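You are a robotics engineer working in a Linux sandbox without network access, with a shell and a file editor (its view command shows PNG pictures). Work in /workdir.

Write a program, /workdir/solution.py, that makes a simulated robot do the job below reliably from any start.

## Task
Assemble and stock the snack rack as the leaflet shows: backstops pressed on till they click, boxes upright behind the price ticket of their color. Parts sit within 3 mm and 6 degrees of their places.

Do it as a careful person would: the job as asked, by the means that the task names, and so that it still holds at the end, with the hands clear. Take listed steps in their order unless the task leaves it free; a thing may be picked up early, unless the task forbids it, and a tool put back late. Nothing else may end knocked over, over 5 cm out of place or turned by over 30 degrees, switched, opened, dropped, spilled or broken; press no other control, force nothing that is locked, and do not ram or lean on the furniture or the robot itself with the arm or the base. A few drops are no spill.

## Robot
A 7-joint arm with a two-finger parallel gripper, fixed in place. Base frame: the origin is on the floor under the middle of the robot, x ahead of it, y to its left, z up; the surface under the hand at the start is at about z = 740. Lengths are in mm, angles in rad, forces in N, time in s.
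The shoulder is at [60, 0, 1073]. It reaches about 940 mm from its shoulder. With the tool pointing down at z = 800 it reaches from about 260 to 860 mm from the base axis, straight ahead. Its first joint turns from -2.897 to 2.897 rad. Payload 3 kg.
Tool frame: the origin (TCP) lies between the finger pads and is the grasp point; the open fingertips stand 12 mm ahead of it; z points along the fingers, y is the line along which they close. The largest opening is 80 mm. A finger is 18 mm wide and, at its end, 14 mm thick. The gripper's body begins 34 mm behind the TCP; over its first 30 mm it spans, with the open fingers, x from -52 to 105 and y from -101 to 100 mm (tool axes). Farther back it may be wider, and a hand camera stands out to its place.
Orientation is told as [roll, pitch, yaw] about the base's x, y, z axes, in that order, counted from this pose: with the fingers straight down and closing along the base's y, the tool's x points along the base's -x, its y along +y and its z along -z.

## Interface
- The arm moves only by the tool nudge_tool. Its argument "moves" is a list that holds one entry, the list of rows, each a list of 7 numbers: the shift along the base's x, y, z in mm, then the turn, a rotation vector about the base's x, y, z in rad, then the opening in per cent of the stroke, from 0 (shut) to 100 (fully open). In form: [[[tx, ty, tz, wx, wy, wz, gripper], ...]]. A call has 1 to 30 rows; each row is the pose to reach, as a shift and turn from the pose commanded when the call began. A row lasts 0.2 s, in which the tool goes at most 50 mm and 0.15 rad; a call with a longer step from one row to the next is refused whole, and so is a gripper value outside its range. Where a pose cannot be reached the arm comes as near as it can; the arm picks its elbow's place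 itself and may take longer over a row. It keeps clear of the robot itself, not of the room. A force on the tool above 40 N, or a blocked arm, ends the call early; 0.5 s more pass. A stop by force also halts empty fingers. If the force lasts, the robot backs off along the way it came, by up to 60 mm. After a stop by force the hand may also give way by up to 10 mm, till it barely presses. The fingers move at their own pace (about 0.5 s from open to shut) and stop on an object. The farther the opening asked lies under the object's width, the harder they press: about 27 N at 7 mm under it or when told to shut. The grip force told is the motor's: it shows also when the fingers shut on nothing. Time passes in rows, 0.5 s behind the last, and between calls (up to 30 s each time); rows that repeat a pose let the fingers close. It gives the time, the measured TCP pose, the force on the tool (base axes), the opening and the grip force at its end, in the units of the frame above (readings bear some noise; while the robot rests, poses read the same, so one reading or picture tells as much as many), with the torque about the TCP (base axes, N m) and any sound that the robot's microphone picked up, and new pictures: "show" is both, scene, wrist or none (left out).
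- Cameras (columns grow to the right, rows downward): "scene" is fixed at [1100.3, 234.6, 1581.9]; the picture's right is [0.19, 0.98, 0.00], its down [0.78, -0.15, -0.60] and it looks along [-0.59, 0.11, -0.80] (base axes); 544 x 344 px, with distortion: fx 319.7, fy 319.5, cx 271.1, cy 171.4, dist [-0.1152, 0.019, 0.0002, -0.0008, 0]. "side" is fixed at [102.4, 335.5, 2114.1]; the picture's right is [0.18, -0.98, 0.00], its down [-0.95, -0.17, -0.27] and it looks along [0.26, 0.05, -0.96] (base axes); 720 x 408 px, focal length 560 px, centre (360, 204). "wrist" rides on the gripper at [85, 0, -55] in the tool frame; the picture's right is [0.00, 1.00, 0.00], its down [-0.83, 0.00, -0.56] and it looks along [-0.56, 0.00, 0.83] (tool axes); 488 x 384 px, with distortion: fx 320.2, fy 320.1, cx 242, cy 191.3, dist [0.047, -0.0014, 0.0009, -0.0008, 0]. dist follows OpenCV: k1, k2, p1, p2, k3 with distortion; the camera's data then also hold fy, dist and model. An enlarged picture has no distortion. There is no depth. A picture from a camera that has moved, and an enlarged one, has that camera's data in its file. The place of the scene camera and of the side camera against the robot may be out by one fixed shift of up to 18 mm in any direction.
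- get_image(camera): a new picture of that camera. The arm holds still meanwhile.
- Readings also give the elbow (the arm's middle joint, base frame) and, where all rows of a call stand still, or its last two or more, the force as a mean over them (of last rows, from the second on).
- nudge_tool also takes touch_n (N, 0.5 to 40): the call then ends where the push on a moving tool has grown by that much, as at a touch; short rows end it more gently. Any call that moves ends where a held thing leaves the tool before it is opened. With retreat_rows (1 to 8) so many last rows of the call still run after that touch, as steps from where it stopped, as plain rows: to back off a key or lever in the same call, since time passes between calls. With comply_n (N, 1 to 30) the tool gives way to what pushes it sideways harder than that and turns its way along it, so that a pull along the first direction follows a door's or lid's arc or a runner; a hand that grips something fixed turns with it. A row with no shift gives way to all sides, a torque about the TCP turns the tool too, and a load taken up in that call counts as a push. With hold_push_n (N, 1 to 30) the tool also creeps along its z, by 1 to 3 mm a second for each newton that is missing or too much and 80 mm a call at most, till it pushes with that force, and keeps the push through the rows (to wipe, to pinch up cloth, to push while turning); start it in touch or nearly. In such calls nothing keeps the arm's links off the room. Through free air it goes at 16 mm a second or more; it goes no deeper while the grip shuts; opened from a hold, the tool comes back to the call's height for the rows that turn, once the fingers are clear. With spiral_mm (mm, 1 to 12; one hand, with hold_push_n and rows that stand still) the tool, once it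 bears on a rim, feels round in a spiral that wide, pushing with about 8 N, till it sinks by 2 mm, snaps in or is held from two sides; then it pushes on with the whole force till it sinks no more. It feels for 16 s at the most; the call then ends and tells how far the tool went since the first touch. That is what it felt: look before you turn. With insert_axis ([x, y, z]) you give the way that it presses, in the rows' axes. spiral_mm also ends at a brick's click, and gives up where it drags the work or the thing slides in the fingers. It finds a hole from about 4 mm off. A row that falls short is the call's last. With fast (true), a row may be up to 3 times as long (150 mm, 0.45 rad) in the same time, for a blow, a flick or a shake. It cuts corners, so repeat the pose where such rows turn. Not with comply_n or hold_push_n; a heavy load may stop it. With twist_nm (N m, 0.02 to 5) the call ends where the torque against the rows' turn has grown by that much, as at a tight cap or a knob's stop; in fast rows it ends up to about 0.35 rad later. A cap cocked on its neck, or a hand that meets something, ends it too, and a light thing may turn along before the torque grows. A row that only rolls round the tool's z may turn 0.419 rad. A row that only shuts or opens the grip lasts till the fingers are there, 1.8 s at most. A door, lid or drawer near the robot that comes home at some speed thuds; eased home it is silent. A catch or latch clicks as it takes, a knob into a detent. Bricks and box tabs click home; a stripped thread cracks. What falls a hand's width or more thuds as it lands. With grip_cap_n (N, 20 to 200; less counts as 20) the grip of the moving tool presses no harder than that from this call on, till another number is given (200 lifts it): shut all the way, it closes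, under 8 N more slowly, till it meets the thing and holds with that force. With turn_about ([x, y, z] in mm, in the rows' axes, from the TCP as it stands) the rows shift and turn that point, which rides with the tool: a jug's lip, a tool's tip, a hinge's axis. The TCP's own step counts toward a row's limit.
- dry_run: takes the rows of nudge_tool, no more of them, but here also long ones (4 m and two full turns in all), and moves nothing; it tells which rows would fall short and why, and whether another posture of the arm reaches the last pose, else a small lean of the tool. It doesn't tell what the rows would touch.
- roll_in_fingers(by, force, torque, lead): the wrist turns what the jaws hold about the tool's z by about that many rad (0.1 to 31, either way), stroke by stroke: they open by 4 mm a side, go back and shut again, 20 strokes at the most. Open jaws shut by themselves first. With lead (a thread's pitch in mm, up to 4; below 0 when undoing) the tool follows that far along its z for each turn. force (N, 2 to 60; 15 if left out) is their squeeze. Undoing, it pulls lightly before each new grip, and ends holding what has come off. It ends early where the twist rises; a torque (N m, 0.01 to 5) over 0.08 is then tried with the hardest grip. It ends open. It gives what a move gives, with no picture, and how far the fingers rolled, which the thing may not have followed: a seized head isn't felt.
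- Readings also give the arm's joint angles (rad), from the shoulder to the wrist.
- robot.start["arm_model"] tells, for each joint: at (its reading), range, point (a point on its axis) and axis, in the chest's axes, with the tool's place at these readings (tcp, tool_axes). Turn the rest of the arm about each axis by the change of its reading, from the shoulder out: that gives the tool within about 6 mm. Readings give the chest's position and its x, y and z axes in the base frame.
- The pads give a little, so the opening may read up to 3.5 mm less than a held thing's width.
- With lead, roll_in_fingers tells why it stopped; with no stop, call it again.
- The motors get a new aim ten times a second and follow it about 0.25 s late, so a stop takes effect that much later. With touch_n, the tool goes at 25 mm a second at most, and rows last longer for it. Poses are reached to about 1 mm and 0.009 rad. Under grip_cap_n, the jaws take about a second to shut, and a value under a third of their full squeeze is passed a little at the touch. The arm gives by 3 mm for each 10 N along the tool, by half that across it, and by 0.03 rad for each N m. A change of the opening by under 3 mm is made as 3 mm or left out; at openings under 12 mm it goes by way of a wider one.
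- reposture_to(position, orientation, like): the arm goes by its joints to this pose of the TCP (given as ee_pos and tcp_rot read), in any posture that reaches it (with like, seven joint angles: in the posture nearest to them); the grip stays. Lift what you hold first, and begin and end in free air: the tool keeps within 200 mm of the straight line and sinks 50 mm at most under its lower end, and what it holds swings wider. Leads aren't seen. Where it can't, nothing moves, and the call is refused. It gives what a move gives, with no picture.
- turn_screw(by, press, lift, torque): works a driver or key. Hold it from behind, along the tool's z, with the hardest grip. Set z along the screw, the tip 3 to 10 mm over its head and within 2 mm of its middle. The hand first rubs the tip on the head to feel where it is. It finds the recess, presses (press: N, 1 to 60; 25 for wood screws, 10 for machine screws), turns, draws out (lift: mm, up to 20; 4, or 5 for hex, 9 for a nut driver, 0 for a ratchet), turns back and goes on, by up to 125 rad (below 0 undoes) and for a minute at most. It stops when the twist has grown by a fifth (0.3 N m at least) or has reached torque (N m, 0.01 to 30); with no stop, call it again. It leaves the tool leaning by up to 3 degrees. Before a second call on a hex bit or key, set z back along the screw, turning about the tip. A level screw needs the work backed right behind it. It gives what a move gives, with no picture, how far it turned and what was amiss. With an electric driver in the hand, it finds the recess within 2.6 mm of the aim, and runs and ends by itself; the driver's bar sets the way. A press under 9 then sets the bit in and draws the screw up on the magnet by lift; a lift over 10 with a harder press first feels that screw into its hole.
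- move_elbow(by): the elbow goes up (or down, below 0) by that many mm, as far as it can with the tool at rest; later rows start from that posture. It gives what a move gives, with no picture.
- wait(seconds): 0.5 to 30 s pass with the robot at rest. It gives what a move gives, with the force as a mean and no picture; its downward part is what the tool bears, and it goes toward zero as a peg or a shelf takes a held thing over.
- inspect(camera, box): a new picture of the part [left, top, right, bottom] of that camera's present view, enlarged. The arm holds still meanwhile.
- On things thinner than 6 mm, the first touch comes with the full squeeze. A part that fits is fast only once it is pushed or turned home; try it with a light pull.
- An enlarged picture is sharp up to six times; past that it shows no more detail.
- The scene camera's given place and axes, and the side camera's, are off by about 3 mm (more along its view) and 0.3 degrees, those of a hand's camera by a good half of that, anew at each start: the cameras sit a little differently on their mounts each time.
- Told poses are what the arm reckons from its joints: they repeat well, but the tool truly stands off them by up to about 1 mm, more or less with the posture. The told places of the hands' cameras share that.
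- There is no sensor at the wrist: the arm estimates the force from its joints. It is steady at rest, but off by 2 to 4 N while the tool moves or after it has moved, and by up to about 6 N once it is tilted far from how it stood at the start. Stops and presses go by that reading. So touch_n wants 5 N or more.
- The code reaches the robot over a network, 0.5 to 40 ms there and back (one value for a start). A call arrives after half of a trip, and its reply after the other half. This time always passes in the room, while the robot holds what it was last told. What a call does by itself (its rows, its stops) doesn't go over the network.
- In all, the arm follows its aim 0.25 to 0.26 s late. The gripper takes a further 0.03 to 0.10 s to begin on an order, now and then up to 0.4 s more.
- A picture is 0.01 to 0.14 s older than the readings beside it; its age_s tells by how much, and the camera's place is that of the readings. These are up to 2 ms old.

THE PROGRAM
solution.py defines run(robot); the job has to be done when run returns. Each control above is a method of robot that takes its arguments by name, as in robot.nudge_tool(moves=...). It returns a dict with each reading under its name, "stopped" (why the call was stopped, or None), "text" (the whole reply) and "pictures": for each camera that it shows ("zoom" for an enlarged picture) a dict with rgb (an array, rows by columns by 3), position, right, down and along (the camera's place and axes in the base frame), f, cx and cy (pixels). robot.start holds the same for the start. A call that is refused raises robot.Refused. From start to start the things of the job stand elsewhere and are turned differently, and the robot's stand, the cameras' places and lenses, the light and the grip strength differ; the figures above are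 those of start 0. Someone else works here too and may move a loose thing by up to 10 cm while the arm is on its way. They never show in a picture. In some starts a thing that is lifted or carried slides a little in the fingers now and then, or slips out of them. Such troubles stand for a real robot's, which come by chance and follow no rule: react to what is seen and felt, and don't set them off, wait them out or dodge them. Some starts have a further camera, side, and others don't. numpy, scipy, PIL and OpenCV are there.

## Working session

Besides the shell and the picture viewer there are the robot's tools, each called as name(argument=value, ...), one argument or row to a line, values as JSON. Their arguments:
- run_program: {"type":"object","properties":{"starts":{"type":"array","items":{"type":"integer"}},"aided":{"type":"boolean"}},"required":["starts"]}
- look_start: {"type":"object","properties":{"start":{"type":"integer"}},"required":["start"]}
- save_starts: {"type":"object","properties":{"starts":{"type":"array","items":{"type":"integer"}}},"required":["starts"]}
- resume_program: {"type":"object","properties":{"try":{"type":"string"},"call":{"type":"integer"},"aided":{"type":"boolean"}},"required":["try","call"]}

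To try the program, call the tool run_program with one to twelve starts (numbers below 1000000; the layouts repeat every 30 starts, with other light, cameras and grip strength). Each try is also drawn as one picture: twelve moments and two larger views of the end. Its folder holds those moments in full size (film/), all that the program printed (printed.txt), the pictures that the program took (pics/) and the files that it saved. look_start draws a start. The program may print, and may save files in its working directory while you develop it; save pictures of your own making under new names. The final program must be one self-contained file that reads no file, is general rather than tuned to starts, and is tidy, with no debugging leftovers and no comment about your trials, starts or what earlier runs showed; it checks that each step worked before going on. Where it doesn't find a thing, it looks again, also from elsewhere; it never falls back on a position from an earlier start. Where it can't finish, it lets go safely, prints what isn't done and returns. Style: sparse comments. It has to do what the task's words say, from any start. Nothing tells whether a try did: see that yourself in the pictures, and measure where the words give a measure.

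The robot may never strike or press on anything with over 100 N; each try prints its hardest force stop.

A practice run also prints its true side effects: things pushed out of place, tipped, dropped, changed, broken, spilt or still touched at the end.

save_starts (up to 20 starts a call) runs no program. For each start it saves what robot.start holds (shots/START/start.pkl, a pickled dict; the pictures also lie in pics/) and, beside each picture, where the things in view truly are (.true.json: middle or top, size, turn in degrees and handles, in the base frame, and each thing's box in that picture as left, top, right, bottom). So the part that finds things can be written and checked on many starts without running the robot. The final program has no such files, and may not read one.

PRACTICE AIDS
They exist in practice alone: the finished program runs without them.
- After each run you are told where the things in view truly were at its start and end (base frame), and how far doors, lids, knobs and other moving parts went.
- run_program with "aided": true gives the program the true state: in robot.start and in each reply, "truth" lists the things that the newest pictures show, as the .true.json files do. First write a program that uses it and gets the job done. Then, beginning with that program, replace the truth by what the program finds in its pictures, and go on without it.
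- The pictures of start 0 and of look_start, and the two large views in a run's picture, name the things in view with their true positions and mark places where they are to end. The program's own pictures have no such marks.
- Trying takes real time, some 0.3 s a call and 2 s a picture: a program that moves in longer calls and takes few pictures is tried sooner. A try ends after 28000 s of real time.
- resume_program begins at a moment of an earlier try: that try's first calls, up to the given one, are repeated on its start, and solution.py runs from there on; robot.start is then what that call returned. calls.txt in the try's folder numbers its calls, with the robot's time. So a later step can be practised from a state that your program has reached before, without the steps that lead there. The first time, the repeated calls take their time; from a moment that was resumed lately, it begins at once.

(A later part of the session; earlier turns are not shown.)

```bash
cd /workdir; sed -n 1,400p dev/p4.py
```

```text
# ---------------------------------------------------------------- the job

TABLE = 740
CLEARANCE = 128
# The lowest places of the fingertips, the hand and its camera.
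UNDERSIDE = np.array([(0, 0, 14), (105, 0, -34), (-52, 0, -34)], float)
SLANT = .4
LEVEL_HAND = rot(-(np.pi / 2 + SLANT) * X)
# Openings: to go round a part, to hold it, to let it go.
JAWS = {"divider": (26, 0, 16), "fence": (26, 0, 16), "backstop": (50, 0, 38), "box": (69, 55, 61),
        "ticket": (64, 47, 57)}
# A plate that is taken by its faces is edge-on to the camera, so it is looked at from beside.
GLANCE = {"divider": (60, 15, 80), "fence": (-55, -60, 75)}
# Where a part is tried, across and along its place, till it goes in.
GROPING = (0, 0), (0, 0), (1.5, 0), (-1.5, 0), (0, 2.5), (0, -2.5), (0, 5), (0, -5)


def grips(kind):
    """Poses of the tool on a part, the best first; the later ones reach farther."""
    if kind is DIVIDER:
        return [Pose(kind.top + (0, y, -16), hand(np.pi / 2)) for y in (0, -15)]
    if kind is FENCE:
        return [Pose(kind.top + (x, 0, -12), hand(0)) for x in (0, -20)]
    if kind is BACKSTOP:
        return [Pose(kind.top - 7 * Z, hand(np.pi / 2, pitch)) for pitch in np.arange(0, .41, .1)]
    if kind.name == "box":
        return [Pose(kind.top - (0, 13 * pitch, 5 - 7 * pitch), hand(np.pi / 2, pitch))
                for pitch in np.arange(0, .76, .05)]
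    return [Pose(kind.top - 5.5 * Z, hand(np.pi / 2, .38))]


def rescue_grips(kind, pose):
    """Grips from above on opposite sides of a fallen part, as (cost, tool, its axes without lean, width)."""
    up = abs(pose.R[2]).argmax()
    block = kind.shape.corners[-8:] if up == 2 else kind.shape.corners[:8]
    size = np.ptp(block, axis=0)
    face = pose(block.mean(0)) + pose.R[:, up] * np.sign(pose.R[2, up]) * size[up] / 2
    for closing, along in itertools.permutations({0, 1, 2} - {up}):
        width = size[closing]
        if width > 66 or (closing == 2 and width < kind.height - 1):
            continue
        tips = np.array([[(x, y, FINGERTIP) for x in (-9, 9)] for y in (-width / 2, width / 2)])
        for side, follow, lean in itertools.product((-1, 1), (1, .5, 0), (0, -.25, .25, -.5, .5)):
            y = unit(side * pose.R[:, closing] * (1, 1, follow))
            z = unit(np.cross(pose.R[:, along], y))
            z *= -np.sign(z[2])
            square = np.column_stack([np.cross(y, z), y, z])
            R = square @ rot(lean * Y)
            bites = np.array([-1, 1]) * side * pose.R[2, closing] * width / 2 - (tips @ R[2]).min(1)
            for offset, bite in itertools.product(np.linspace(-1, 1, 7) * max(0, .5 - 7 / size[along]), (14, 6, 3.5, 2.3, 1.5)):
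                tool = Pose(face + offset * size[along] * pose.R[:, along] + (bites.min() - bite) * Z, R)
                if bite < size[up] + 3.5:
                    cost = 6 * abs(lean) + 3 * abs(offset) - follow - 2 * np.log(bite)
                    yield cost, tool, square, width * abs(y @ pose.R[:, closing]) if kind.plate else width


def level_path(grasp):
    """The way from pointing down over the table's edge to a level grasp from beyond it."""
    return [Pose(grasp.p + 230 * Z, grasp.R @ rot((SLANT - np.pi / 2) * X)),
            (grasp @ Pose(-30 * Z)).shifted(200 * Z), grasp @ Pose(-35 * Z), grasp]


def headings(pose, swing, model):
    step = min(.12, 9 / model.size[:2].max())
    return [pose @ Pose(R=rot(angle * Z)) for angle in np.arange(-swing, swing + step / 2, step)]


class Job:
    def __init__(self, robot):
        self.robot, self.arm, self.mount = robot, Arm(robot), MOUNT
        self.rack = self.layout = self.tray = self.ledge = self.held = self.source = None
        self.loose = {kind: [] for kind, _ in STEPS}
        self.fallen = {kind: [] for kind, _ in STEPS}
        self.holders, self.done = {}, []
        self.cargo = UNDERSIDE
        self.tray_shift = np.zeros(3)

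    # ------------------------------------------------------------ looking

    def look(self):
        view = View(self.robot.get_image(camera="wrist")["pictures"]["wrist"], self.arm.tool, self.arm.opening)
        view.camera = view.tool @ self.mount
        return view

    def look_at(self, target, yaw, distance, pitch=0.0):
        self.travel(self.arm.viewpoint(target, yaw, distance, pitch))
        return self.look()

    def seat(self, step):
        return self.rack @ Pose((*step[1], FLOOR))

    def in_the_way(self, view, but=None):
        return fingers(view) + [(step[0].shape, self.seat(step)) for step in self.done if step != but]

    def bodies(self, but=None):
        parts = [(kind.shape, pose) for known in (self.loose, self.fallen) for kind in known for pose in known[kind]
                 if pose is not but]
        parts += [(step[0].shape, self.seat(step)) for step in self.done]
        return parts + [(Base.shape, self.rack)] + ([(TRAY, self.tray)] if self.tray else [])

    def find_rack(self):
        """Looks round from high up, beginning where the scene camera sees the most colour."""
        arm = self.arm
        scene = View(self.robot.get_image(camera="scene")["pictures"]["scene"])
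        coloured = np.argwhere(scene.tint("red") + scene.tint("blue") > .9)[:, ::-1] * 1.
        points = scene.on_level(coloured, TABLE + 80) if len(coloured) else np.zeros((0, 3))
        points = points[norm(points - arm.shoulder) < 1000]
        first = arm.bearing(np.median(points, 0)) - .3 if len(points) else arm.bearing(arm.tool.p)
        for turn in (0, -.4, .4, -.9, .9, -1.4, 1.4):
            bearing, now = first + turn, arm.bearing(arm.tool.p)
            arc = [arm.lookout(b) for b in np.linspace(now, bearing, 2 + int(abs(bearing - now) / .4))]
            arm.go(self.above(arm.aim), *arc[1:], rest=1)
            view = self.look()
            facing = Pose(view.on_level(view.centre, TABLE)[0], rot((bearing - np.pi / 2) * Z))
            for score, pose in find(view, Base, headings(facing, 1, Base), 450, fingers(view)):
                log('rack?', score, pose.p)  # DBG
                if score > (.2 if self.done else .33):
                    self.rack = Pose(pose.p, rot(pose.yaw * Z))
                    self.layout = self.layout or self.rack
                    return view
        raise Trouble("the rack's base was not found")

    def calibrate(self):
        """Finds how the camera truly sits, from the finger pads and from the rack seen from several sides."""
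        views = [self.find_rack()]
        for turn, distance, pitch in ((0, 280, -.4), (1.1, 260, 0), (0, 235, 0), (-1.1, 260, 0)):
            views.append(self.look_at(self.rack(10 * Z), self.rack.yaw + np.pi / 2 + turn, distance, pitch))

        def pads(x):
            for view in views:
                view.camera = view.tool @ MOUNT.nudged(x[:6])
            return [(view, *pad, []) for view in views for pad in fingers(view, PADS)]

        def pads_and_rack(x):
            return pads(x) + [(view, Base.shape, self.rack.nudged(x[6:]), fingers(view)) for view in views[1:]]

        spread = [2.5] * 3 + [.005] * 3
        x, _ = adjust(pads, spread, 20)
        x, agreements = adjust(pads_and_rack, spread + [5, 5, 3, 1e-6, 1e-6, .03], 12, np.append(x, np.zeros(6)))
        log('calib', x[:3], x[3:6] * 1000, x[6:9], np.array(agreements[-5:]))  # DBG
        if min(agreements[-4:]) < .45:
            raise Trouble("the views of the rack disagree")
        self.mount, self.rack = MOUNT.nudged(x[:6]), self.rack.nudged(x[6:])
        chk('rack', 'base', self.rack); final(self)  # DBG

    def track_rack(self, view, others=()):
        """Refits the rack, the more readily the more of it shows; tells whether it still stands about where it did."""
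        others = self.in_the_way(view) + list(others)
        pose, agreement = refine(view, Base.shape, self.rack, (1.5, 1.5, .01, 1e-5, 1e-5, .01), others, 6)
        if agreement > .3:
            change = np.append((pose.p - self.rack.p) * LEVEL, wrap(pose.yaw - self.rack.yaw) * Z)
            shown = agreement * len(Outline(view, Base.shape, pose, others).points)
            self.rack = self.rack.nudged(change * (1 if norm(change) > 2.5 else min(1, shown / 150) ** 2))
        chk('track %.2f' % agreement, 'base', self.rack)  # DBG
        return agreement > .3

    def regain_rack(self):
        self.find_rack()
        view = self.look_at(self.rack((0, -40, 10)), self.rack.yaw + np.pi / 2, 380, -.2)
        self.rack, _ = refine(view, Base.shape, self.rack, (5, 5, .5, 1e-6, 1e-6, .03), self.in_the_way(view), 8)

    def track_tray(self):
        """Looks at the parts tray and refits it, with the plates that stand on it."""
        view = self.look_at(self.tray(-20 * Y), self.arm.bearing(self.tray.p), 300, -.3)
        others = fingers(view) + [body for body in self.bodies() if body[0] is not TRAY]
        shifts = np.array(list(itertools.product(range(-36, 37, 4), range(-36, 37, 4), [0])))
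        guesses = [scan(view, TRAY, self.tray @ Pose(R=rot(turn * Z)), shifts, others, .1) for turn in (-.07, 0, .07)]
        tray, agreement = max((refine(view, TRAY, guess, (3, 3, .5, 1e-5, 1e-5, .04), others, 8) for guess in guesses),
                              key=lambda f: f[1])
        log('tray', round(agreement, 2), tray.p - self.tray.p, round(tray.yaw - self.tray.yaw, 3))  # DBG
        if agreement < .42:
            raise Trouble("the parts tray could not be made out")
        self.move_tray(tray)

    def move_tray(self, tray):
        for kind in HOLDERS:
            self.loose[kind] = [tray @ self.tray.inv() @ pose for pose in self.loose[kind]]
        self.tray, self.tray_shift = tray, self.tray_shift + (tray.p - self.tray.p) * LEVEL

    def missing(self, kind):
        """How many parts of a kind are neither in the rack nor known to be elsewhere."""
        wanted = sum(step[0] is kind and step not in self.done for step in STEPS)
        return max(0, wanted - len(self.loose[kind]) - len(self.fallen[kind]))

    def forget_tray(self, kind):
        self.loose = {other: [] if other.plate == kind.plate else poses for other, poses in self.loose.items()}

    def survey(self, kind):
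        """Looks for the parts that are not yet in the rack, first on the tray where this kind comes."""
        side = 1 if kind.plate else -1
        self.loose[kind] = []
        stations = ((315, -20 if kind.plate else 0, 0), (315, 20, .6), (300, -110, -.4), (315, 110, 0),
                    (0, -80, 0), (-315, 0, 0))
        for x, y, turn in stations:
            middle = self.layout @ Pose((side * x, y, TRAY_FLOOR))
            view = self.look_at(middle(25 * Z), self.arm.bearing(middle.p) + side * turn, 420, -.3)
            for other in self.loose:
                if other.plate == kind.plate and self.missing(other):
                    self.gather(view, other, middle)
            if self.missing(kind):
                self.seek_fallen(kind, middle, view)
            if not self.missing(kind):
                return

    def gather(self, view, kind, middle):
        known = self.loose[kind]
        seats = [self.seat(step) for step in self.done]
        for score, pose in find(view, kind, headings(middle, .8, kind), 280, fingers(view), 3):
            x, y, _ = self.rack.inv()(pose.p)
            if abs(x) < 123 and abs(y) < 85:
                top = view.on_level(view.project(pose(kind.top)), self.rack.p[2] + FLOOR + kind.height)[0]
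                pose = pose.shifted(top - pose(kind.top))
                if kind.plate and all(norm(pose.p - self.seat(step).p) > 15 for step in STEPS if step[0] is kind):
                    continue
            x, y, _ = self.layout.inv()(pose.p)
            on_leaflet = y > 260 or (abs(x) < 160 and y > 90)
            lying = view.hidden(view.on_level(view.project(pose(kind.marks)), TABLE),
                                [(kind.shape, other) for other in self.fallen[kind]]).any()
            new = not lying and all(norm(pose.p - other.p) > 25 for other in known + seats)
            solid = kind is not FENCE or view.share(kind.colour, pose(kind.face), fingers(view)) > .58
            if score > .33 and new and solid and not on_leaflet and self.missing(kind):
                known.append(pose)
                if kind is FENCE and norm(pose.p - self.rack.p) > 150:
                    self.tray = pose @ Pose((*HOLDERS[FENCE][0], 0)).inv()
                chk('seen %.2f' % score, kind, pose)  # DBG

    def seek_fallen(self, kind, last, view=None):
        """Looks for a part that has fallen over, round its last pose, and notes it. Tells whether there is one."""
        place, others, checked = last(kind.top / 2) * LEVEL + (TABLE + 6) * Z, self.bodies(last), []
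        view = view or self.look_at(place, self.arm.bearing(place), 420, -.3)
        tint = view.without(view.tint(kind.colour), others)
        for guess in spot(view, tint, kind.shape, kind.core, kind.toppled(place, (1.2, np.pi / 2)), 300, 24):
            middle = guess(kind.top / 2) * LEVEL + place * Z
            x, y, _ = self.layout.inv()(middle)
            new = len(checked) < 3 and all(norm(middle - other) > 60 for other in checked)
            on_table = -300 < y < (140 if abs(x) < 240 else 240)
            if new and on_table and contrast(view, tint, kind.shape, guess.R, guess.p, 4) > .18:
                checked.append(middle)
                views = [self.look_at(middle, self.arm.bearing(middle) + turn, 270, -.3) for turn in (-.9, 0, .9)]
                score, pose = locate(views, kind, kind.toppled(middle, (0, .5, 1, 1.3, np.pi / 2)), last.R, others)
                chk('fallen? %.2f' % score, kind, pose)  # DBG
                if score > .5 and abs(pose.R[2, 2]) < .985 and pose(kind.shape.corners)[:, 2].min() > TABLE - 7:
                    self.fallen[kind].append(pose)
                    return True
        return False

    def sight(self, view, kind, pose, others):
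        """The pose of a part that should stand about at the given one, or None."""
        tint, found = view.tint(kind.colour), []
        length, across = pose.R @ kind.length, pose.R @ kind.across
        reach = 12 + round(.12 * kind.size @ kind.length)
        guesses = spot(view, tint, kind.patch, kind.marks, headings(pose, .12, kind), reach, 2)
        guesses.append(scan(view, kind.standing, pose, np.outer(np.arange(-7, 7.1, .5), across), others, .2))
        for guess in guesses + [pose.shifted(d * across) for d in range(-12, 13, 4) if kind is FENCE]:
            guess, _ = refine(view, kind.standing, guess, (3, 3, .8, .01, .01, .04), others, 8)
            guess = guess.shifted(length * ((pose.p - guess.p) @ length))
            guess = scan(view, kind.standing, guess, np.outer(np.arange(-reach, reach + 1), length), others, .05)
            spread = np.array([2, 2, .8, .01, .01, .03]) + np.append(0 * Z, kind.plate * .03 * kind.length)
            guess, agreement = refine(view, kind.standing, guess, spread, others, 6, kind.top)
            outlined = max(contrast(view, tint, kind.patch, guess.R, guess.p)[0], 0)
            # A face may mirror the table, and an empty slot is as dark as the fence's top edge.
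            face, top = (view.share(kind.colour, guess(points), others) for points in (kind.face, kind.marks + 1.5 * Z))
            coloured = min(1, face / .7 if kind is FENCE else max(face / .25, top))
            found.append((agreement * (.7 + .5 * outlined) * coloured, guess))
        score, pose = max(found, key=lambda f: f[0] - .06 * norm(f[1].p - pose.p) / reach)
        chk('sight %.2f' % score, kind, pose)  # DBG
        upright = rot(pose.yaw * Z)
        return Pose(pose(kind.top) - upright @ kind.top, upright) if score > .42 else None

    def in_hand(self, view, kind, held):
        """Where a held part sits in the tool's frame. Of a plate seen edge-on, only a long slide shows."""
        pose = view.tool @ held
        pivot, others = held.inv().p, self.in_the_way(view)
        closing = abs(held.R[1]) > .7
        free, least = (.05, 7) if kind.name in GLANCE else (1, 0)
        slid = scan(view, kind.shape, pose, np.outer(np.arange(least, 24), -Z), others, .3)
        found = []
        for guess, (swing, doubt) in itertools.product((pose, slid), ((.001, 0), (free * .03, .22))):
            spread = np.append(np.where(closing, .6, free * np.array([.4, .4, 1])),
                               np.where(closing, swing, (.006, .006, .02)))
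            guess, agreement = refine(view, kind.shape, guess, spread, others, 8, pivot)
            found.append((agreement - doubt - .008 * norm(guess.p - pose.p), agreement, guess))
        _, agreement, best = max(found, key=lambda f: f[0])
        chk('held %.2f slid %.1f' % (agreement, pose.p[2] - best.p[2]), kind, best)  # DBG
        return view.tool.inv() @ best if agreement > .3 else held

    # ------------------------------------------------------------ moving

    def above(self, pose):
        """The pose, raised till the hand and what it holds clear everything that stands on the table."""
        return pose.shifted(Z * max(0, TABLE + CLEARANCE - pose(self.cargo)[:, 2].min()))

    def route(self, pose):
        """Up, across and down, turning the way round that the wrist allows."""
        arm = self.arm
        up, over = self.above(arm.aim), self.above(pose)
        yaws = [arm.bearing(end.p) + arm.swivel(end) - arm.mid_roll for end in (up, over)]
        via = [self.above(Pose((up.p + over.p) / 2, hand(np.mean(yaws))))] if np.ptp(yaws) > 2.6 else []
        down = [pose.shifted(height * Z) for height in np.arange(15, min(75, over.p[2] - pose.p[2]), 15)[::-1]]
        return up, up, *via, over, over, *down, pose

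    def travel(self, pose, **options):
        stopped = self.arm.move(*self.route(pose), rest=1, **options)
        if stopped == "out of reach":
            log('UNTANGLE')  # DBG
            self.arm.untangle()
            self.arm.go(*self.route(pose), rest=1)
        elif stopped:
            raise Trouble(stopped.split(";")[0])

    def drag_tray(self, shift):
        """Shifts the parts tray by an empty divider holder, lifted a little so as not to catch on the table's edge."""
        arm, grasp = self.arm, self.tray @ Pose((*HOLDERS[DIVIDER][1], 16.5), hand(np.pi / 2))
        self.travel(grasp.shifted(20 * Z), grip=34)
        if arm.feel(grasp) > 3:
            raise Trouble("the fingers do not get round the tray's holder")
        arm.go(grip=6, rest=1)
        stopped = arm.move(grasp.shifted(4 * Z), grasp.shifted(shift + 4 * Z), grasp.shifted(shift), step=8)
        shift = (arm.tool.p - grasp.p) * LEVEL if stopped else shift
        arm.move(grip=24, rest=1)
        arm.move(arm.aim.shifted(50 * Z))
        self.move_tray(self.tray.shifted(shift))
        self.track_tray()

    def choose_grip(self, kind, pose, seat):
        for grip in grips(kind):
            if max(self.arm.stretch(pose @ grip), self.arm.stretch(seat @ grip)) < ARM_SPAN:
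                return grip
        return None

    def approach(self, step):
        """Brings the open hand over the nearest part for this step. Gives its pose and the grip."""
        kind, arm = step[0], self.arm
        for _ in range(5):
            if self.missing(kind):
                self.survey(kind)
            self.stand_up(kind)
            known = self.loose[kind]
            if not known:
                raise Trouble("it lies where it cannot be taken" if self.fallen[kind] else "it was not found")
            order = known[0].R[:, 1 if kind.name == "box" else 0]
            known.sort(key=lambda pose: pose.p @ order - 1000 * (norm(pose.p - self.seat(step).p) < 25))
            pose = known[0]
            grip = self.choose_grip(kind, pose, self.seat(step))
            if grip is None:
                way = -self.rack.R[:, 1]
                enough = [d for d in range(0, 160, 4) if self.choose_grip(kind, pose.shifted(d * way), self.seat(step))]
                if not (kind.plate and self.tray and enough):
                    raise Trouble("it is out of reach")
                self.track_tray()
                self.drag_tray((enough[0] + 10) * way)
                continue
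            glance = pose @ Pose(GLANCE.get(kind.name, 45 * Z)) @ grip
            in_rack = norm(pose.p - self.seat(step).p) < 25
            self.travel(glance, grip=JAWS[kind.name][2] + 2 if in_rack else JAWS[kind.name][0])
            view = self.look()
            seen = self.sight(view, kind, pose, self.in_the_way(view))
            if seen is None:
                self.seek_fallen(kind, pose)
                self.forget_tray(kind)
                continue
            known[0] = seen
            if norm(seen.p - pose.p) < 10 and abs(wrap(seen.yaw - pose.yaw)) < .15:
                return seen, grip
        raise Trouble("it could not be made out")

    def take(self, kind, pose, grasp, opening):
        """Shuts the fingers on a part, which they centre and square up, and lifts it a little."""
        arm = self.arm
        arm.go(grip=opening, rest=1)
        arm.check_hold()
        off = arm.tool.inv() @ grasp
        self.held = Pose(off.p * (1, 0, 1), rot(rotvec(off.R) * Y)) @ grasp.inv() @ pose
        self.source, self.cargo = pose, np.vstack([UNDERSIDE, self.held(kind.shape.corners - 5 * pose.R[2])])
        arm.go(grasp.shifted(45 * Z), step=12)
        arm.check_hold()

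    def pick(self, kind, pose, grip):
        arm, grasp = self.arm, pose @ grip
        arm.settle(grasp.shifted((kind.height - grip.p[2] + 22) * Z), within=1, turn=.012)
        if arm.feel(grasp) > 4:
            raise Trouble("the fingers met something beside it")
        if kind.plate and norm(pose.p - self.rack.p) > 150:
            holders = [Pose((*place, 0)) for place in HOLDERS[kind]]
            self.tray = self.tray or pose @ holders[0].inv()
            self.holders[kind] = min(holders, key=lambda holder: norm(self.tray(holder.p) - pose.p))
        self.take(kind, pose, grasp, JAWS[kind.name][1])
        first, self.held = self.held, self.in_hand(self.look(), kind, self.held)
        if norm(self.held(kind.top) - first(kind.top)) > 7:
            raise Trouble("it slid in the fingers")

    def line_up(self, kind):
        """Looks at the held part and the rack together; tells whether the rack is where it was."""
        self.arm.check_hold()
        view = self.look()
        self.held = self.in_hand(view, kind, self.held)
        return self.track_rack(view, [(kind.shape, view.tool @ self.held)])
```

```bash
cd /workdir; sed -n 400,760p dev/p4.py; cat dev/p2b.py dev/dbg.py
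```

```text
    def lower(self, kind, seat):
        """Sets the held part down; gives how far over the seat it stops."""
        arm, target = self.arm, seat @ self.held.inv()
        arm.settle(target.shifted(18 * Z), turn=min(.008, .8 / kind.size.max()))
        return arm.ease_in(target) if kind.plate else arm.set_down(target)

    def place(self, step):
        kind, arm = step[0], self.arm
        for _ in range(3):
            self.travel(self.above(self.seat(step) @ self.held.inv()))
            if self.line_up(kind):
                break
            self.regain_rack()
        else:
            raise Trouble("the rack could not be made out")
        self.loose[kind][0] = self.seat(step)
        arm.sounds.clear()
        for across, along in GROPING:
            arm.go((self.seat(step) @ self.held.inv()).shifted(30 * Z), step=25, rest=1)
            self.line_up(kind)
            short = self.lower(kind, self.seat(step) @ Pose(across * kind.across + along * kind.length))
            chk('short %.1f' % short, kind, self.seat(step))  # DBG
            if short < (8.5 if kind.plate else 4.5):
                break
        else:
            raise Trouble("it does not go into its place")
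        if kind is BACKSTOP:
            self.press()
        self.let_go(kind)
        self.bed_down(kind, self.seat(step))

    def stands_proud(self, kind, seat, along=0):
        """Feels with shut fingers how far a plate's top edge lies above where it should."""
        touch = seat @ Pose(kind.top + along * kind.length * kind.size + FINGERTIP * Z, grips(kind)[0].R)
        self.arm.go(touch.shifted(18 * Z), step=25)
        self.arm.go(grip=0)
        self.arm.move(touch.shifted(-3 * Z), step=1.5, touch_n=7)
        log('   proud', along, round(self.arm.tool.p[2] - touch.p[2], 1))  # DBG
        proud = self.arm.tool.p[2] - touch.p[2]
        self.arm.go(touch.shifted(18 * Z))
        return proud

    def bed_down(self, kind, seat):
        """A long plate with one end on its slot's rim is slid towards its lower end till it drops in."""
        arm = self.arm
        for _ in range(3):
            if kind.name not in GLANCE or self.stands_proud(kind, seat) < 3.5:
                return
            downhill = np.sign(self.stands_proud(kind, seat, -.3) - self.stands_proud(kind, seat, .3))
            grasp = (seat @ grips(kind)[0]).shifted(5 * Z)
            arm.go(grasp.shifted(40 * Z), grip=JAWS[kind.name][2], rest=1)
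            arm.feel(grasp)
            arm.go(grip=0, rest=1)
            arm.move(arm.aim.shifted(seat.R @ kind.length * 40 * downhill + Z), step=1, touch_n=8)
            self.let_go(kind)
        raise Trouble("it does not sink into its slot")

    def press(self):
        """Presses the held backstop down, giving way to the sides, till it clicks and stays so when let go."""
        arm = self.arm
        for _ in range(4):
            arm.move(grip=JAWS["backstop"][1], rest=1)
            unloaded = arm.force * LEVEL
            for _ in range(12):
                push = arm.force - unloaded
                if arm.clicked or push[2] > 35:
                    break
                if arm.move(arm.aim.shifted(np.append(push[:2] / 7, -3 if push[2] < 27 else -1.5)), step=1.5, rest=1):
                    break
            arm.move(Pose(arm.tool.p - 2.5 * Z, arm.aim.R), step=3)
            arm.move(grip=JAWS["backstop"][2], rest=1)
            if arm.clicked:
                return
            arm.go(arm.aim.shifted(3 * Z))
        raise Trouble("it does not click")

    def let_go(self, kind):
        self.arm.move(grip=max(self.arm.grip, JAWS[kind.name][2]), rest=1)
        self.cargo = UNDERSIDE
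        self.arm.move(self.arm.aim.shifted(44 * Z), step=12)

    def put_back(self, kind):
        """Frees the hand: what it still holds goes back where it was taken from."""
        if not self.arm.holding:
            return self.let_go(kind)
        target = self.source @ self.held.inv()
        if norm((target.p - self.arm.tool.p)[:2]) > 10:
            self.travel(self.above(target))
        for across, along in GROPING:
            short = self.lower(kind, self.source @ Pose(across * kind.across + along * kind.length))
            if short < 8.5 or not kind.plate:
                break
        self.loose[kind][:1] = [self.source]
        self.let_go(kind)
        self.bed_down(kind, self.source)

    def judge(self, view, step):
        """Where the part of a step is seen, if at all, and whether that is its place."""
        kind, seat = step[0], self.seat(step)
        pose = self.sight(view, kind, seat, self.in_the_way(view, step) + [(Base.shape, self.rack)])
        if pose is None:
            return None, False
        miss = seat.inv() @ pose
        log('   miss', miss.p, round(miss.yaw, 3))  # DBG
        # A plate is held true by the slot that it was felt to sink into, though its top may lean.
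        return pose, norm(miss.p[:2]) < (10 if kind.plate else 2.7) and abs(miss.yaw) < .085

    def confirm(self, step):
        kind = step[0]
        for aside in (0, 0, 0), (0, -25, 35):
            self.arm.go(self.seat(step) @ Pose(GLANCE.get(kind.name, 50 * Z)).shifted(aside) @ self.held.inv(), rest=1)
            view = self.look()
            self.track_rack(view, [(kind.shape, self.seat(step))])
            seen, good = self.judge(view, step)
            if seen:
                break
        if not good:
            raise Trouble("it is not seen in its place")
        if kind is BACKSTOP and not self.arm.clicked:
            raise Trouble("it came loose again")
        self.loose[kind].pop(0)
        self.done.append(step)

    def do(self, step):
        log('STEP', step[0].name, step[0].colour, step[1])  # DBG
        kind, (pose, grip) = step[0], self.approach(step)
        try:
            self.pick(kind, pose, grip)
            self.place(step)
        except Trouble:
            log('TROUBLE', __import__('sys').exc_info()[1])  # DBG
            lost = not self.arm.holding
            persist(self.put_back, kind)
            if lost:
                last = self.loose[kind].pop(0)
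                if not self.seek_fallen(kind, Pose(self.arm.tool.p, last.R)):
                    self.loose[kind].insert(0, last)
            raise
        self.confirm(step)

    # ------------------------------------------------------------ fallen parts

    def stand_up(self, kind):
        """Lays a fallen part over the table's edge, where a level hand can take it and turn it upright."""
        fallen, tried = self.fallen[kind], []
        for _ in range(7):
            if not (fallen and self.find_ledge() and self.seek_fallen(kind, fallen.pop())):
                return
            if kind.plate and self.tray:
                self.track_tray()
            pose = fallen[-1]
            level, grip = self.level_grasp(kind, pose), self.rescue_grip(kind, pose, tried)
            try:
                if level:
                    self.take_level(kind, *level)
                elif grip:
                    tried.append(grip[0])
                    self.take_fallen(kind, pose, *grip)
                elif not (kind.plate and self.draw_clear(kind, pose)):
                    return
                if self.arm.holding:
                    self.set_upright(kind)
            except Trouble:
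                log('RESCUE', __import__('sys').exc_info()[1])  # DBG
                self.withdraw()

    def find_ledge(self):
        """A frame on the table's front edge, to the left of the robot, where a level hand can get at it."""
        if self.ledge:
            return self.ledge
        arm = self.arm
        arm.untangle()
        frame = self.layout @ Pose((self.layout.inv()(arm.shoulder)[0] - 280, -230, 0))
        for distance in (420, 300):
            strength, frame = brink(self.look_at(frame(55 * Y), frame.yaw + np.pi * .9, distance, -.55), frame)
        (shoulder, _, _), (rack, _, _) = frame.inv()([arm.shoulder, self.layout.p])
        for x in np.arange(shoulder - 200, rack - 520, -20) if strength > .1 else []:
            if all(arm.reaches(level_path(frame @ Pose((x + 15, -25, 0), rot(turn * Z) @ LEVEL_HAND)))
                   for turn in (-.1, .1)):
                log('   ledge', strength, shoulder - x, rack - x)  # DBG
                self.ledge = frame @ Pose(x * X)
                return self.ledge
        raise Trouble("no edge of the table was found to turn it at")

    def rescue_grip(self, kind, pose, tried=(), shift=0):
        """The best grip on a fallen part that is in reach, has room and has not been tried."""
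        arm, bodies, pose = self.arm, self.bodies(pose), pose.shifted(shift)
        floor = min(pose(kind.shape.corners)[:, 2].min(), TABLE + TRAY_FLOOR)
        for _, tool, square, width in sorted(rescue_grips(kind, pose), key=lambda g: g[0] + abs(arm.swivel(g[1])) / 5):
            new = all(norm(tool.p - other.p) > 12 or abs(tool.R[:, 1] @ other.R[:, 1]) < .7 for other in tried)
            if new and arm.stretch(tool) < ARM_SPAN + 8 and abs(arm.swivel(tool)) < 2.4:
                for opening in width + 18, width + 13, width + 9:
                    if has_room(tool, opening, bodies, floor):
                        return tool, square, width, opening
        return None

    def draw_clear(self, kind, pose):
        """Draws a fallen plate with the fingertips to where there is room to grip it, if there is such a place."""
        arm, bodies, rim = self.arm, self.bodies(pose), pose(kind.shape.edges[:, 0])
        touches = [Pose(pose(kind.top / 2) + FINGERTIP * Z, hand(arm.bearing(pose.p) + turn, pitch))
                   for turn, pitch in ((0, 0), (.8, 0), (-.8, 0), (1.6, 0), (0, .3), (0, .55))]
        for distance, way in itertools.product((25, -25, 45, -45), (kind.length, Z)):
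            shift = unit(pose.R @ way * LEVEL) * distance
            free = [touch for touch in touches if arm.stretch(touch) < ARM_SPAN
                    and all(has_room(touch.shifted(part * shift), 0, bodies, 0) for part in (0, 1))]
            slides = room(rim + shift, bodies) > min(room(rim, bodies), 0) - 2
            if free and slides and self.rescue_grip(kind, pose, shift=shift):
                self.travel(free[0].shifted(25 * Z), grip=0)
                arm.set_down(free[0])
                arm.move(arm.aim.shifted(-2.5 * Z))
                arm.move(arm.aim.shifted(1.15 * shift), step=3, touch_n=12)
                log('   draw', shift, arm.tool.p - free[0].p)  # DBG
                arm.go(arm.aim.shifted(30 * Z))
                return True
        return False

    def level_grasp(self, kind, pose):
        """For a part whose top juts over the ledge: its pose made level, and the grasp from beyond."""
        x, y, _ = self.ledge.inv()(pose(kind.top))
        log('   at ledge', round(x), round(y), round(unit(pose.R[:, 2] * LEVEL) @ self.ledge.R[:, 0], 2))  # DBG
        if abs(x) > 40 or y > -9 or unit(pose.R[:, 2] * LEVEL) @ self.ledge.R[:, 1] > -.98:
            return None
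        up = abs(pose.R[2]).argmax()
        R = Rotation.align_vectors(Z, pose.R[:, up] * np.sign(pose.R[2, up]))[0].as_matrix() @ pose.R
        pose = Pose(pose(kind.top / 2) - R @ kind.top / 2, R)
        pose = pose.shifted((self.ledge.p[2] + 1 - pose(kind.shape.corners)[:, 2].min()) * Z)
        depth = min(12, -y - FINGERTIP - 3)
        return pose, Pose(pose(kind.top - depth * Z), rot(np.arctan2(R[0, 2], -R[1, 2]) * Z) @ LEVEL_HAND)

    def take_level(self, kind, pose, grasp):
        arm, width = self.arm, np.ptp(pose(kind.shape.corners[-8:])[:, 2])
        over, beyond, before, _ = level_path(grasp)
        arm.untangle()
        self.travel(over, grip=width + 24)
        try:
            arm.go(beyond, beyond, before.shifted(30 * Z))
            arm.settle(before)
            arm.move(grasp, step=3, touch_n=9)
            hinge = Pose(pose.p * LEVEL + self.ledge.p * Z)
            raised = hinge @ Pose(R=rot(-SLANT * grasp.R[:, 0])) @ hinge.inv()
            arm.go(Pose(raised(grasp.p), grasp.R), step=5)
            self.take(kind, raised @ pose, arm.aim, width - 1.7 if kind.name == "box" else 0)
        finally:
            arm.go(beyond, beyond, over, step=25, rest=1)

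    def take_fallen(self, kind, pose, grasp, square, width, opening):
        """Takes a part from above, and lays it over the ledge unless it is nearly upright."""
        arm, before = self.arm, grasp @ Pose(-25 * Z)
        self.travel(before.shifted(10 * Z), grip=opening)
        arm.settle(before)
        short = arm.set_down(grasp.shifted(2 * Z))
        log('   rescue grip', width, opening, pose.inv()(grasp.p), grasp.R[:, 2], 'short %.1f' % short)  # DBG
        if short > 5:
            raise Trouble("the fingers met something beside it")
        # A plate that leans is tipped up a little before both fingers bear on it.
        for squeeze in (3, 6, 9, 12) if kind.plate else (1.7,):
            arm.go(grip=width - squeeze, rest=1)
            if arm.holding:
                break
        self.take(kind, pose, grasp, min(arm.grip, arm.opening - 2.5))
        if pose.R[2, 2] < .7:
            self.lay_over_ledge(kind, square.T @ pose.R)
            arm.move(grip=width + 14, rest=1)
            self.let_go(kind)

    def lay_over_ledge(self, kind, attitude):
        R = hand(0) @ attitude
        R = rot(-np.arctan2(R[0, 2], -R[1, 2]) * Z) @ R
        pose = self.ledge @ Pose(.15 * kind.height * Y - R @ kind.top / 2, R)
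        target = pose @ self.held.inv()
        lift = (self.ledge.p[2] - np.vstack([pose(kind.shape.corners), target(FINGER)])[:, 2].min()) * Z
        self.travel(target.shifted(lift + 30 * Z))
        self.fallen[kind][-1] = pose.shifted(lift)
        self.arm.settle(target.shifted(lift + 15 * Z))
        self.arm.set_down(target.shifted(lift))

    def set_upright(self, kind):
        """Stands the held part in its holder, or else on the table by the ledge."""
        self.source = self.tray @ self.holders[kind] if kind in self.holders else self.ledge @ Pose(50 * Y)
        if abs(self.arm.swivel(self.source @ self.held.inv())) > 2.1:
            if kind.plate:
                self.held = self.held @ Pose(R=rot(np.pi * Z))
            else:
                self.source = self.source @ Pose(R=rot(Z))
        self.fallen[kind].pop()
        self.loose[kind].insert(0, self.source)
        self.put_back(kind)

    # ------------------------------------------------------------ tidying up

    def straighten_boxes(self):
        """Looks down each lane and sets anew any box that has been pushed off its place."""
        for kind in BOXES.values():
            lane = [step for step in self.done if step[0] is kind]
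            view = self.look_at(self.rack((LANES[kind.colour], -20, 60)), self.rack.yaw + np.pi / 2, 215, -.2)
            self.track_rack(view)
            for step, (pose, good) in [(step, self.judge(view, step)) for step in lane]:
                if not good:
                    self.done.remove(step)
                    self.loose[kind] = [pose or self.seat(step)]
                    persist(self.do, step)

    def return_tray(self):
        if norm(self.tray_shift) > 15:
            self.track_tray()
            self.drag_tray(-self.tray_shift)
        if norm(self.tray_shift) > 15:
            raise Trouble("the parts tray is not back in its place")

    def withdraw(self):
        """Lets go of whatever is still held, once it bears on something, and raises the hand."""
        arm = self.arm
        if arm.holding:
            arm.set_down(arm.aim.shifted((TABLE - 4 - arm.aim(self.cargo)[:, 2].min()) * Z))
            arm.move(grip=arm.opening + 8, rest=1)
        self.cargo = UNDERSIDE
        arm.move(self.above(arm.aim).shifted(60 * Z), step=25)


def persist(action, *arguments, tries=5):
    for tries_left in reversed(range(tries)):
        try:
            return action(*arguments)
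        except Trouble:
            log('AGAIN', action.__name__, __import__('sys').exc_info()[1])  # DBG
            if not tries_left:
                raise


def run(robot):
    job, failures = Job(robot), {}

    def attempt(task, action, *arguments):
        try:
            persist(action, *arguments)
            failures.pop(task, None)
        except (Trouble, robot.Refused) as trouble:
            failures[task] = trouble
            job.withdraw()

    def title(step):
        return "{} at x = {}, y = {}".format(step[0], *step[1])

    attempt("find the rack", job.calibrate)
    for group in LEAFLET:
        # A fallen part may only be got at once its neighbours are gone, hence the second round.
        for step in [] if failures else group * 2:
            if step not in job.done:
                attempt("fit the " + title(step), job.do, step)
        if group is LEAFLET[-2] and not failures:
            attempt("straighten the boxes", job.straighten_boxes)
    attempt("put the parts tray back", job.return_tray)
    job.withdraw()
    for task, trouble in failures.items():
        print(f"could not {task}: {trouble}")
    missing = [title(step) for step in STEPS if step not in job.done]
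    print("not done: " + "; ".join(missing) if missing else "The rack is assembled and stocked.")


class Kind:
    """A sort of part, with its origin under its middle. The patch is what shows its colour from above."""

    def __init__(self, name, colour, size, radius=0.0, print_height=.82):
        self.name, self.colour, self.size = name, colour, np.array(size, float)
        self.height, self.plate = size[2], min(size) < 5
        self.length, self.across = (X, Y) if size[0] > size[1] else (Y, X)
        self.shape = self.standing = self.patch = Shape(5, colour, creases=radius < 1)
        self.top, block = self.height * Z, corners(self.height / 2 * Z, size)
        if name == "backstop":
            self.shape.solid(corners((0, 0, 7), (size[0], 23.6, 14)))
            self.shape.solid(corners((0, -9.5, 38), (size[0], 5, 52)), radius, lambda a, b: a[2] + b[2] > 30)
            self.top = self.top - 9.5 * Y
        else:
            self.shape.solid(block, radius)
        self.marks = self.face = self.top - 1.5 * Z + np.outer((0, -.35, .35), self.length * size)
        self.core = self.top * (1, 1, .7) + np.outer((-.42, .42), self.length * size)
        self.print = np.array([(along * self.length + side * self.across + (print_height + up) * Z) * size
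                               for side in (-.5, .5) for up in (-.025, 0, .025) for along in np.linspace(-.3, .3, 25)])
        if self.plate:
            self.face = np.array([along * self.length * size + up * Z for along in np.linspace(-.46, .46, 12)
                                  for up in np.linspace(SLOT_DEPTH + 4, self.height - 4, 4)])
            block[::2, 2] = SLOT_DEPTH
            self.standing = Shape(5, colour).solid(block, radius, lambda a, b: a[2] + b[2] > 2 * SLOT_DEPTH)
            self.patch = self.standing if colour == "black" else Shape(3).solid(block, radius)
        elif name == "box":
            self.shape = Shape(5, colour).solid(block * (.99, 1, 1))
            self.patch = Shape(4).solid(corners(self.top - Z, (*size[:2], 2)))

    def toppled(self, place, tilts):
        """Poses at every heading in which it rests on a place, tilted onto its faces or lying on its sides."""
        turns = [tilt * self.length for tilt in tilts] + [np.pi / 2 * self.across] * (not self.plate)
        if self.name == "backstop":
            turns += [-turn for turn in turns] + [1.85 * X, -1.85 * X]
        step = min(.15, 12 / self.size.max())
        return [Pose(place - (self.shape.corners @ R[2]).min() * Z, rot(yaw * Z)) @ Pose(-R @ self.top / 2 * LEVEL, R)
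                for R in map(rot, turns) for yaw in np.arange(0, 2 * np.pi, step)]

    def __str__(self):
        return f"{self.colour} {self.name}"


DIVIDER = Kind("divider", "white", (3.1, 110, 58), .7)
FENCE = Kind("fence", "black", (232.5, 3.8, 52), .7)
BACKSTOP = Kind("backstop", "yellow", (33.5, 24, 64), 1.5)
BOXES = {colour: Kind("box", colour, (56.7, 26.8, 99.6), 0, height) for colour, height in zip(LANES, (.12, .6, .55))}
TICKETS = {colour: Kind("ticket", colour, (49.4, 2.6, 35.4)) for colour in LANES}
HOLDERS = {DIVIDER: [(-100, -40), (-45, -40)], FENCE: [(0, 90)],
           **{ticket: [(65, -90), (65, -30), (65, 30)] for ticket in TICKETS.values()}}


def tray_shape():
    shape = Shape(8)
    for kind in DIVIDER, FENCE, TICKETS["red"]:
        for x, y in HOLDERS[kind]:
            shape.slot(x, y, 0, SLOT_DEPTH - .2, kind.size[0] + 6.7, kind.size[1] + 7, 1.4)
    for out, along in ((X, Y), (-X, Y), (Y, X), (-Y, X)):
        rim = corners(out * (138.5, 128.5, 0) + 3 * Z, along * (264, 244, 0) + 3 * abs(out) + 6 * Z)
        shape.solid(rim, 1, lambda a, b: a[2] + b[2] > 10 and norm(a - b) > 10)
    return shape


TRAY = tray_shape()

# The leaflet's pictures in their order. Within a row the middle box goes first, where the fingers still have room.
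LEAFLET = [[(DIVIDER, (x, 17.4)) for x in (-40, 40)],
           [(BACKSTOP, (x, 57)) for x in LANES.values()],
           [(FENCE, (0, -45.6))],
           *([(BOXES[c], (LANES[c], y)) for c in ("green", "red", "blue")] for y in (23, -19.2)),
           [(TICKETS[c], (LANES[c], -73.6)) for c in ("blue", "red", "green")]]
STEPS = sum(LEAFLET, [])


import pickle as _pk, time as _time, traceback as _tb
_LOG=open('log.txt','w'); _PICS=[]; _TR=[]; _TRUTH=[None]
np.set_printoptions(suppress=True,precision=2,linewidth=200)
def log(*a): _LOG.write(' '.join(map(str,a))+'\n'); _LOG.flush()
class _Spy:
    def __init__(s,r): s.r=r; s.start=r.start; s.Refused=r.Refused; s.last=r.start; s.n=0; _TRUTH[0]=r.start.get('truth')
    def __getattr__(s,name):
        def f(**k):
            o=getattr(s.r,name)(**k); s.n+=1; _TRUTH[0]=o.get('truth')
            if 'ee_pos' in o: s.last=o
            if name=='nudge_tool':
                ex=[l[:70] for l in o['text'].split('\n') if l.startswith(('heard','out of','stopped'))]
                m=k['moves'][0]
                log('      #%d t=%.0f'%(s.n,o['clock']),len(m),np.array(m[-1][:3]).round(1),'g%.1f'%(m[-1][6]*.8),{a:b for a,b in k.items() if a!='moves'} or '',o['ee_pos'],'F',o['wrist_force'],'w',o['width'],o['finger_force'],ex or '')
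                _TR.append(dict(n=s.n,p=o['ee_pos'],rot=o['tcp_rot'],truth=o.get('truth'),w=o['width'],q=o['joint angles']))
            for c,p in (o.get('pictures') or {}).items():
                l=s.last; _PICS.append(dict(n=s.n,cam=c,pic=p,p=np.array(l['ee_pos']),R=Rotation.from_euler('xyz',l['tcp_rot']).as_matrix()@hand(0),w=l['width'],truth=o.get('truth')))
                log('      #%d pic %d'%(s.n,len(_PICS)),c)
            return o
        return f
_NM={'red':'raisins','green':'mints','blue':'almonds'}
def _true(k,p):
    n=k if isinstance(k,str) else _NM[k.colour] if k.name=='box' else k.colour+' price' if k.name=='ticket' else k.name
    c=[t for t in _TRUTH[0] or [] if n in t['name']]
    return n,min(c,key=lambda t:norm(t['centre']-p)) if c else None
def chk(tag,k,pose):
    p=pose((40 if isinstance(k,str) else k.height/2)*Z);n,t=_true(k,p)
    if t: log('  ',tag,n,'err',((p-t['centre'])@pose.R).round(1),'yaw %.1f'%np.degrees(wrap(pose.yaw-np.radians(t['yaw']))),'tilt %.1f/%d'%(np.degrees(np.arccos(min(1,pose.R[2,2]))),t['tilt']))
    else: log('  ',tag,n,p.round(1),'yaw %.1f'%np.degrees(pose.yaw),'tilt %.1f'%np.degrees(np.arccos(min(1,pose.R[2,2]))))
def final(job): _pk.dump((job.mount.p,job.mount.R,job.rack.p,job.rack.R),open('cal.pkl','wb'))
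_run=run
def run(robot):
    t=_time.time(); c=_time.process_time()
    try: _run(_Spy(robot))
    finally:
        log('real',round(_time.time()-t),'cpu',round(_time.process_time()-c))
        _pk.dump(_PICS,open('log.pkl','wb')); _pk.dump(_TR,open('tr.pkl','wb'))
```

```bash
cd /workdir; grep -v '^      #' runs/024_start108/log.txt | grep -v 'fallen?' | sed 's/  */ /g' | cut -c1-140 | head -90; grep -n 'stopped' runs/024_start108/log.txt | grep -v 'touch_n' | sed 's/  */ /g'| cut -c1-250 | head
```

```text
rack? 0.3561537892662506 [604.46 427.83 740.4 ]
calib [-0.03 2.69 2.25] [-0.55 3.92 2.1 ] [-4.25 -0.64 -0.86] [0.82 0.81 0.76 0.82 0.79]
 rack base [600.2 427.2 779.5] yaw -47.1 tilt 0.0
STEP divider white (-40, 17.4)
 seen 0.59 divider [749.3 254.9 773.4] yaw -42.5 tilt 0.0
 seen 0.47 divider [784.7 212.2 773.3] yaw -42.6 tilt 0.0
 seen 0.61 fence [903.9 275.9 770.5] yaw -41.2 tilt 0.1
 seen 0.60 blue price [830.7 101.5 762.1] yaw -41.9 tilt 0.0
 seen 0.53 red price [871.3 145.7 762.1] yaw -42.5 tilt 0.1
 seen 0.62 green price [912.1 189.6 762.1] yaw -41.7 tilt 0.1
 sight 0.69 divider [744.4 248.7 773. ] yaw -42.6 tilt 0.2
 held 0.75 slid -0.0 divider [743.7 248.5 817.5] yaw -42.6 tilt 0.5
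 held 0.73 slid 0.0 divider [586.1 468.3 901.8] yaw -46.9 tilt 0.2
 track 0.91 base [600.3 427.2 779.5] yaw -47.0 tilt 0.0
 held 0.73 slid 0.0 divider [585.8 468.4 810.5] yaw -46.9 tilt 0.2
 track 0.89 base [600.3 427.3 779.5] yaw -47.0 tilt 0.0
 short 0.6 divider [585.8 468.4 780.5] yaw -47.0 tilt 0.0
 proud 0 0.3
 track 0.91 base [600.6 427.5 779.5] yaw -47.0 tilt 0.0
 sight 0.76 divider [586. 468.8 780.5] yaw -47.0 tilt 0.1
 miss [-0.15 0.06 -0.01] 0.001
STEP divider white (40, 17.4)
 sight 0.64 divider [785.4 211.9 772.8] yaw -42.3 tilt 0.6
 held 0.74 slid 0.0 divider [784.8 212.5 817.1] yaw -42.1 tilt 0.2
 held 0.70 slid 0.0 divider [640.7 410. 901.3] yaw -47.2 tilt 0.2
 track 0.89 base [600.6 427.7 779.5] yaw -47.3 tilt 0.0
 held 0.74 slid 0.0 divider [640.5 410.2 809.9] yaw -47.2 tilt 0.1
 track 0.82 base [600.5 427.2 779.5] yaw -47.1 tilt 0.0
 short 0.1 divider [640.4 409.8 780.5] yaw -47.1 tilt 0.0
 proud 0 0.2
 track 0.86 base [600.7 427.3 779.5] yaw -47.1 tilt 0.0
 sight 0.71 divider [641. 410.1 780.5] yaw -47.2 tilt 0.2
 miss [-0.05 0.42 -0. ] -0.002
STEP backstop yellow (-80, 57)
 seen 0.63 backstop [260. 667.2 776.5] yaw -53.0 tilt 0.1
 seen 0.35 backstop [314.3 597.9 776.5] yaw -60.1 tilt 0.3
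 seen 0.73 mints [498.9 628.9 794.2] yaw -51.8 tilt 0.4
 seen 0.64 mints [325.6 720.3 794.2] yaw -50.8 tilt 0.3
 seen 0.75 raisins [435.9 579.7 794.7] yaw -52.1 tilt 0.7
 seen 0.65 raisins [443.4 699.4 794.2] yaw -51.6 tilt 0.4
 seen 0.73 almonds [381.3 649.9 794.7] yaw -52.0 tilt 0.4
 seen 0.63 almonds [388. 769.1 794.3] yaw -51.8 tilt 0.5
 seen 0.57 backstop [369.1 529.5 776.5] yaw -52.9 tilt 0.3
 sight 0.75 backstop [258.9 667.6 775.6] yaw -44.7 tilt 0.2
 held 0.58 slid 0.0 backstop [259.7 667.5 820.6] yaw -45.0 tilt 0.1
 held 0.65 slid 0.1 backstop [588.3 524.6 904.5] yaw -47.3 tilt 0.1
 track 0.82 base [600.4 427.3 779.5] yaw -47.1 tilt 0.0
 held 0.73 slid 0.7 backstop [587.9 525. 812.9] yaw -47.4 tilt 0.1
 track 0.77 base [600.4 427.3 779.5] yaw -47.1 tilt 0.0
 short 5.0 backstop [587.6 524.7 783.5] yaw -47.1 tilt 0.0
 held 0.71 slid 0.1 backstop [587.8 524.6 813. ] yaw -47.1 tilt 0.2
 track 0.75 base [600.4 427.2 779.5] yaw -47.0 tilt 0.0
 short 4.8 backstop [587.6 524.6 783.5] yaw -47.0 tilt 0.0
 held 0.69 slid -0.0 backstop [587.4 524.6 813.4] yaw -47.0 tilt 0.1
 track 0.74 base [600.4 427.2 779.5] yaw -47.0 tilt 0.0
 short 4.9 backstop [587.6 524.6 783.5] yaw -47.0 tilt 0.0
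 held 0.65 slid -0.1 backstop [587.6 524.2 814. ] yaw -47.0 tilt 0.1
 track 0.74 base [600.3 427.2 779.5] yaw -47.0 tilt 0.0
 short 4.8 backstop [587.5 524.6 783.5] yaw -47.0 tilt 0.0
 held 0.70 slid -0.1 backstop [587.8 523.7 813. ] yaw -47.0 tilt 0.4
 track 0.78 base [600.3 427.1 779.5] yaw -47.0 tilt 0.0
 short 9.2 backstop [587.5 524.5 783.5] yaw -47.0 tilt 0.0
 held 0.71 slid 0.1 backstop [587.7 523.8 812.9] yaw -47.2 tilt 0.2
 track 0.76 base [600.3 427.1 779.5] yaw -47.0 tilt 0.0
 short 4.7 backstop [587.5 524.5 783.5] yaw -47.0 tilt 0.0
 held 0.72 slid 0.1 backstop [588. 524. 813.] yaw -47.3 tilt 0.1
 track 0.76 base [600.3 427.1 779.5] yaw -47.0 tilt 0.0
 short 9.1 backstop [587.5 524.5 783.5] yaw -47.0 tilt 0.0
 held 0.72 slid -0.1 backstop [587.2 524.8 813.6] yaw -47.1 tilt 0.1
 track 0.75 base [600.3 427.1 779.5] yaw -47.0 tilt 0.0
 short 8.9 backstop [587.4 524.5 783.5] yaw -47.0 tilt 0.0
TROUBLE it does not go into its place
AGAIN do it does not go into its place
STEP backstop yellow (-80, 57)
 sight 0.94 backstop [259.6 667.4 774.8] yaw -49.3 tilt 0.4
TROUBLE stopped in row 4: the held thing left the tool
AGAIN do stopped in row 4: the held thing left the tool
STEP backstop yellow (-80, 57)
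 ledge 0.3318672180175781 200.0 282.20778773111977
 at ledge -133 80 -0.03
 rescue grip 33.5 51.5 [-0.12 19.41 8.52] [-0.14 -0.13 -0.98] short -4.2
 at ledge 0 -23 0.01
 sight 0.49 backstop [311.8 596. 776.6] yaw -66.5 tilt 0.6
 held 0.42 slid 0.0 backstop [311.2 596.2 821.8] yaw -66.5 tilt 0.1
 held 0.34 slid -0.4 backstop [587.8 524.3 904.8] yaw -47.2 tilt 0.0
 track 0.81 base [600.2 427.2 779.5] yaw -47.0 tilt 0.0
 held 0.44 slid 0.3 backstop [587.4 524.9 813.4] yaw -46.8 tilt 0.1
 track 0.79 base [600.2 427.3 779.5] yaw -47.0 tilt 0.0
 short 10.5 backstop [587.4 524.6 783.5] yaw -47.0 tilt 0.0
 held 0.45 slid -0.0 backstop [587.2 525. 813.3] yaw -46.6 tilt 0.2
213: #136 t=184 4 [ 0. 0. 45.] g0.0 [252.8, 660.7, 845.0] F [1.3, 1.5, -0.3] w 0.0 27.1 ['stopped in row 4: the held thing left the tool; the commanded pose is ']
214:TROUBLE stopped in row 4: the held thing left the tool
226:AGAIN do stopped in row 4: the held thing left the tool
961: #738 t=1184 3 [-0.4 -0.5 -1.5] g0.0 [610.9, 567.4, 793.4] F [1.3, 0.9, 3.2] w 32.8 37.9 ['stopped in row 2: the force on the tool passed its limit at 42 N (the ']
975: #752 t=1201 3 [ 0.2 0.2 -1.5] g0.0 [615.7, 570.2, 782.8] F [-0.8, -2.6, 2.2] w 0.0 0.1 ['stopped in row 3: the force on the tool passed its limit at 122 N (the']
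1107: #868 t=1380 4 [ 0. 0. 45.] g0.0 [360.9, 522.8, 839.8] F [1.5, 0.4, 1.1] w 0.0 28.3 ['stopped in row 4: the held thing left the tool; the commanded pose is ']
1108:TROUBLE stopped in row 4: the held thing left the tool
1120:AGAIN do stopped in row 4: the held thing left the tool
1215: #960 t=1538 4 [ 0. 0. 45.] g0.0 [359.8, 523.2, 840.5] F [1.1, 0.5, -0.1] w 0.0 29.0 ['stopped in row 4: the held thing left the tool; the commanded pose is ']
1216:TROUBLE stopped in row 4: the held thing left the tool
```

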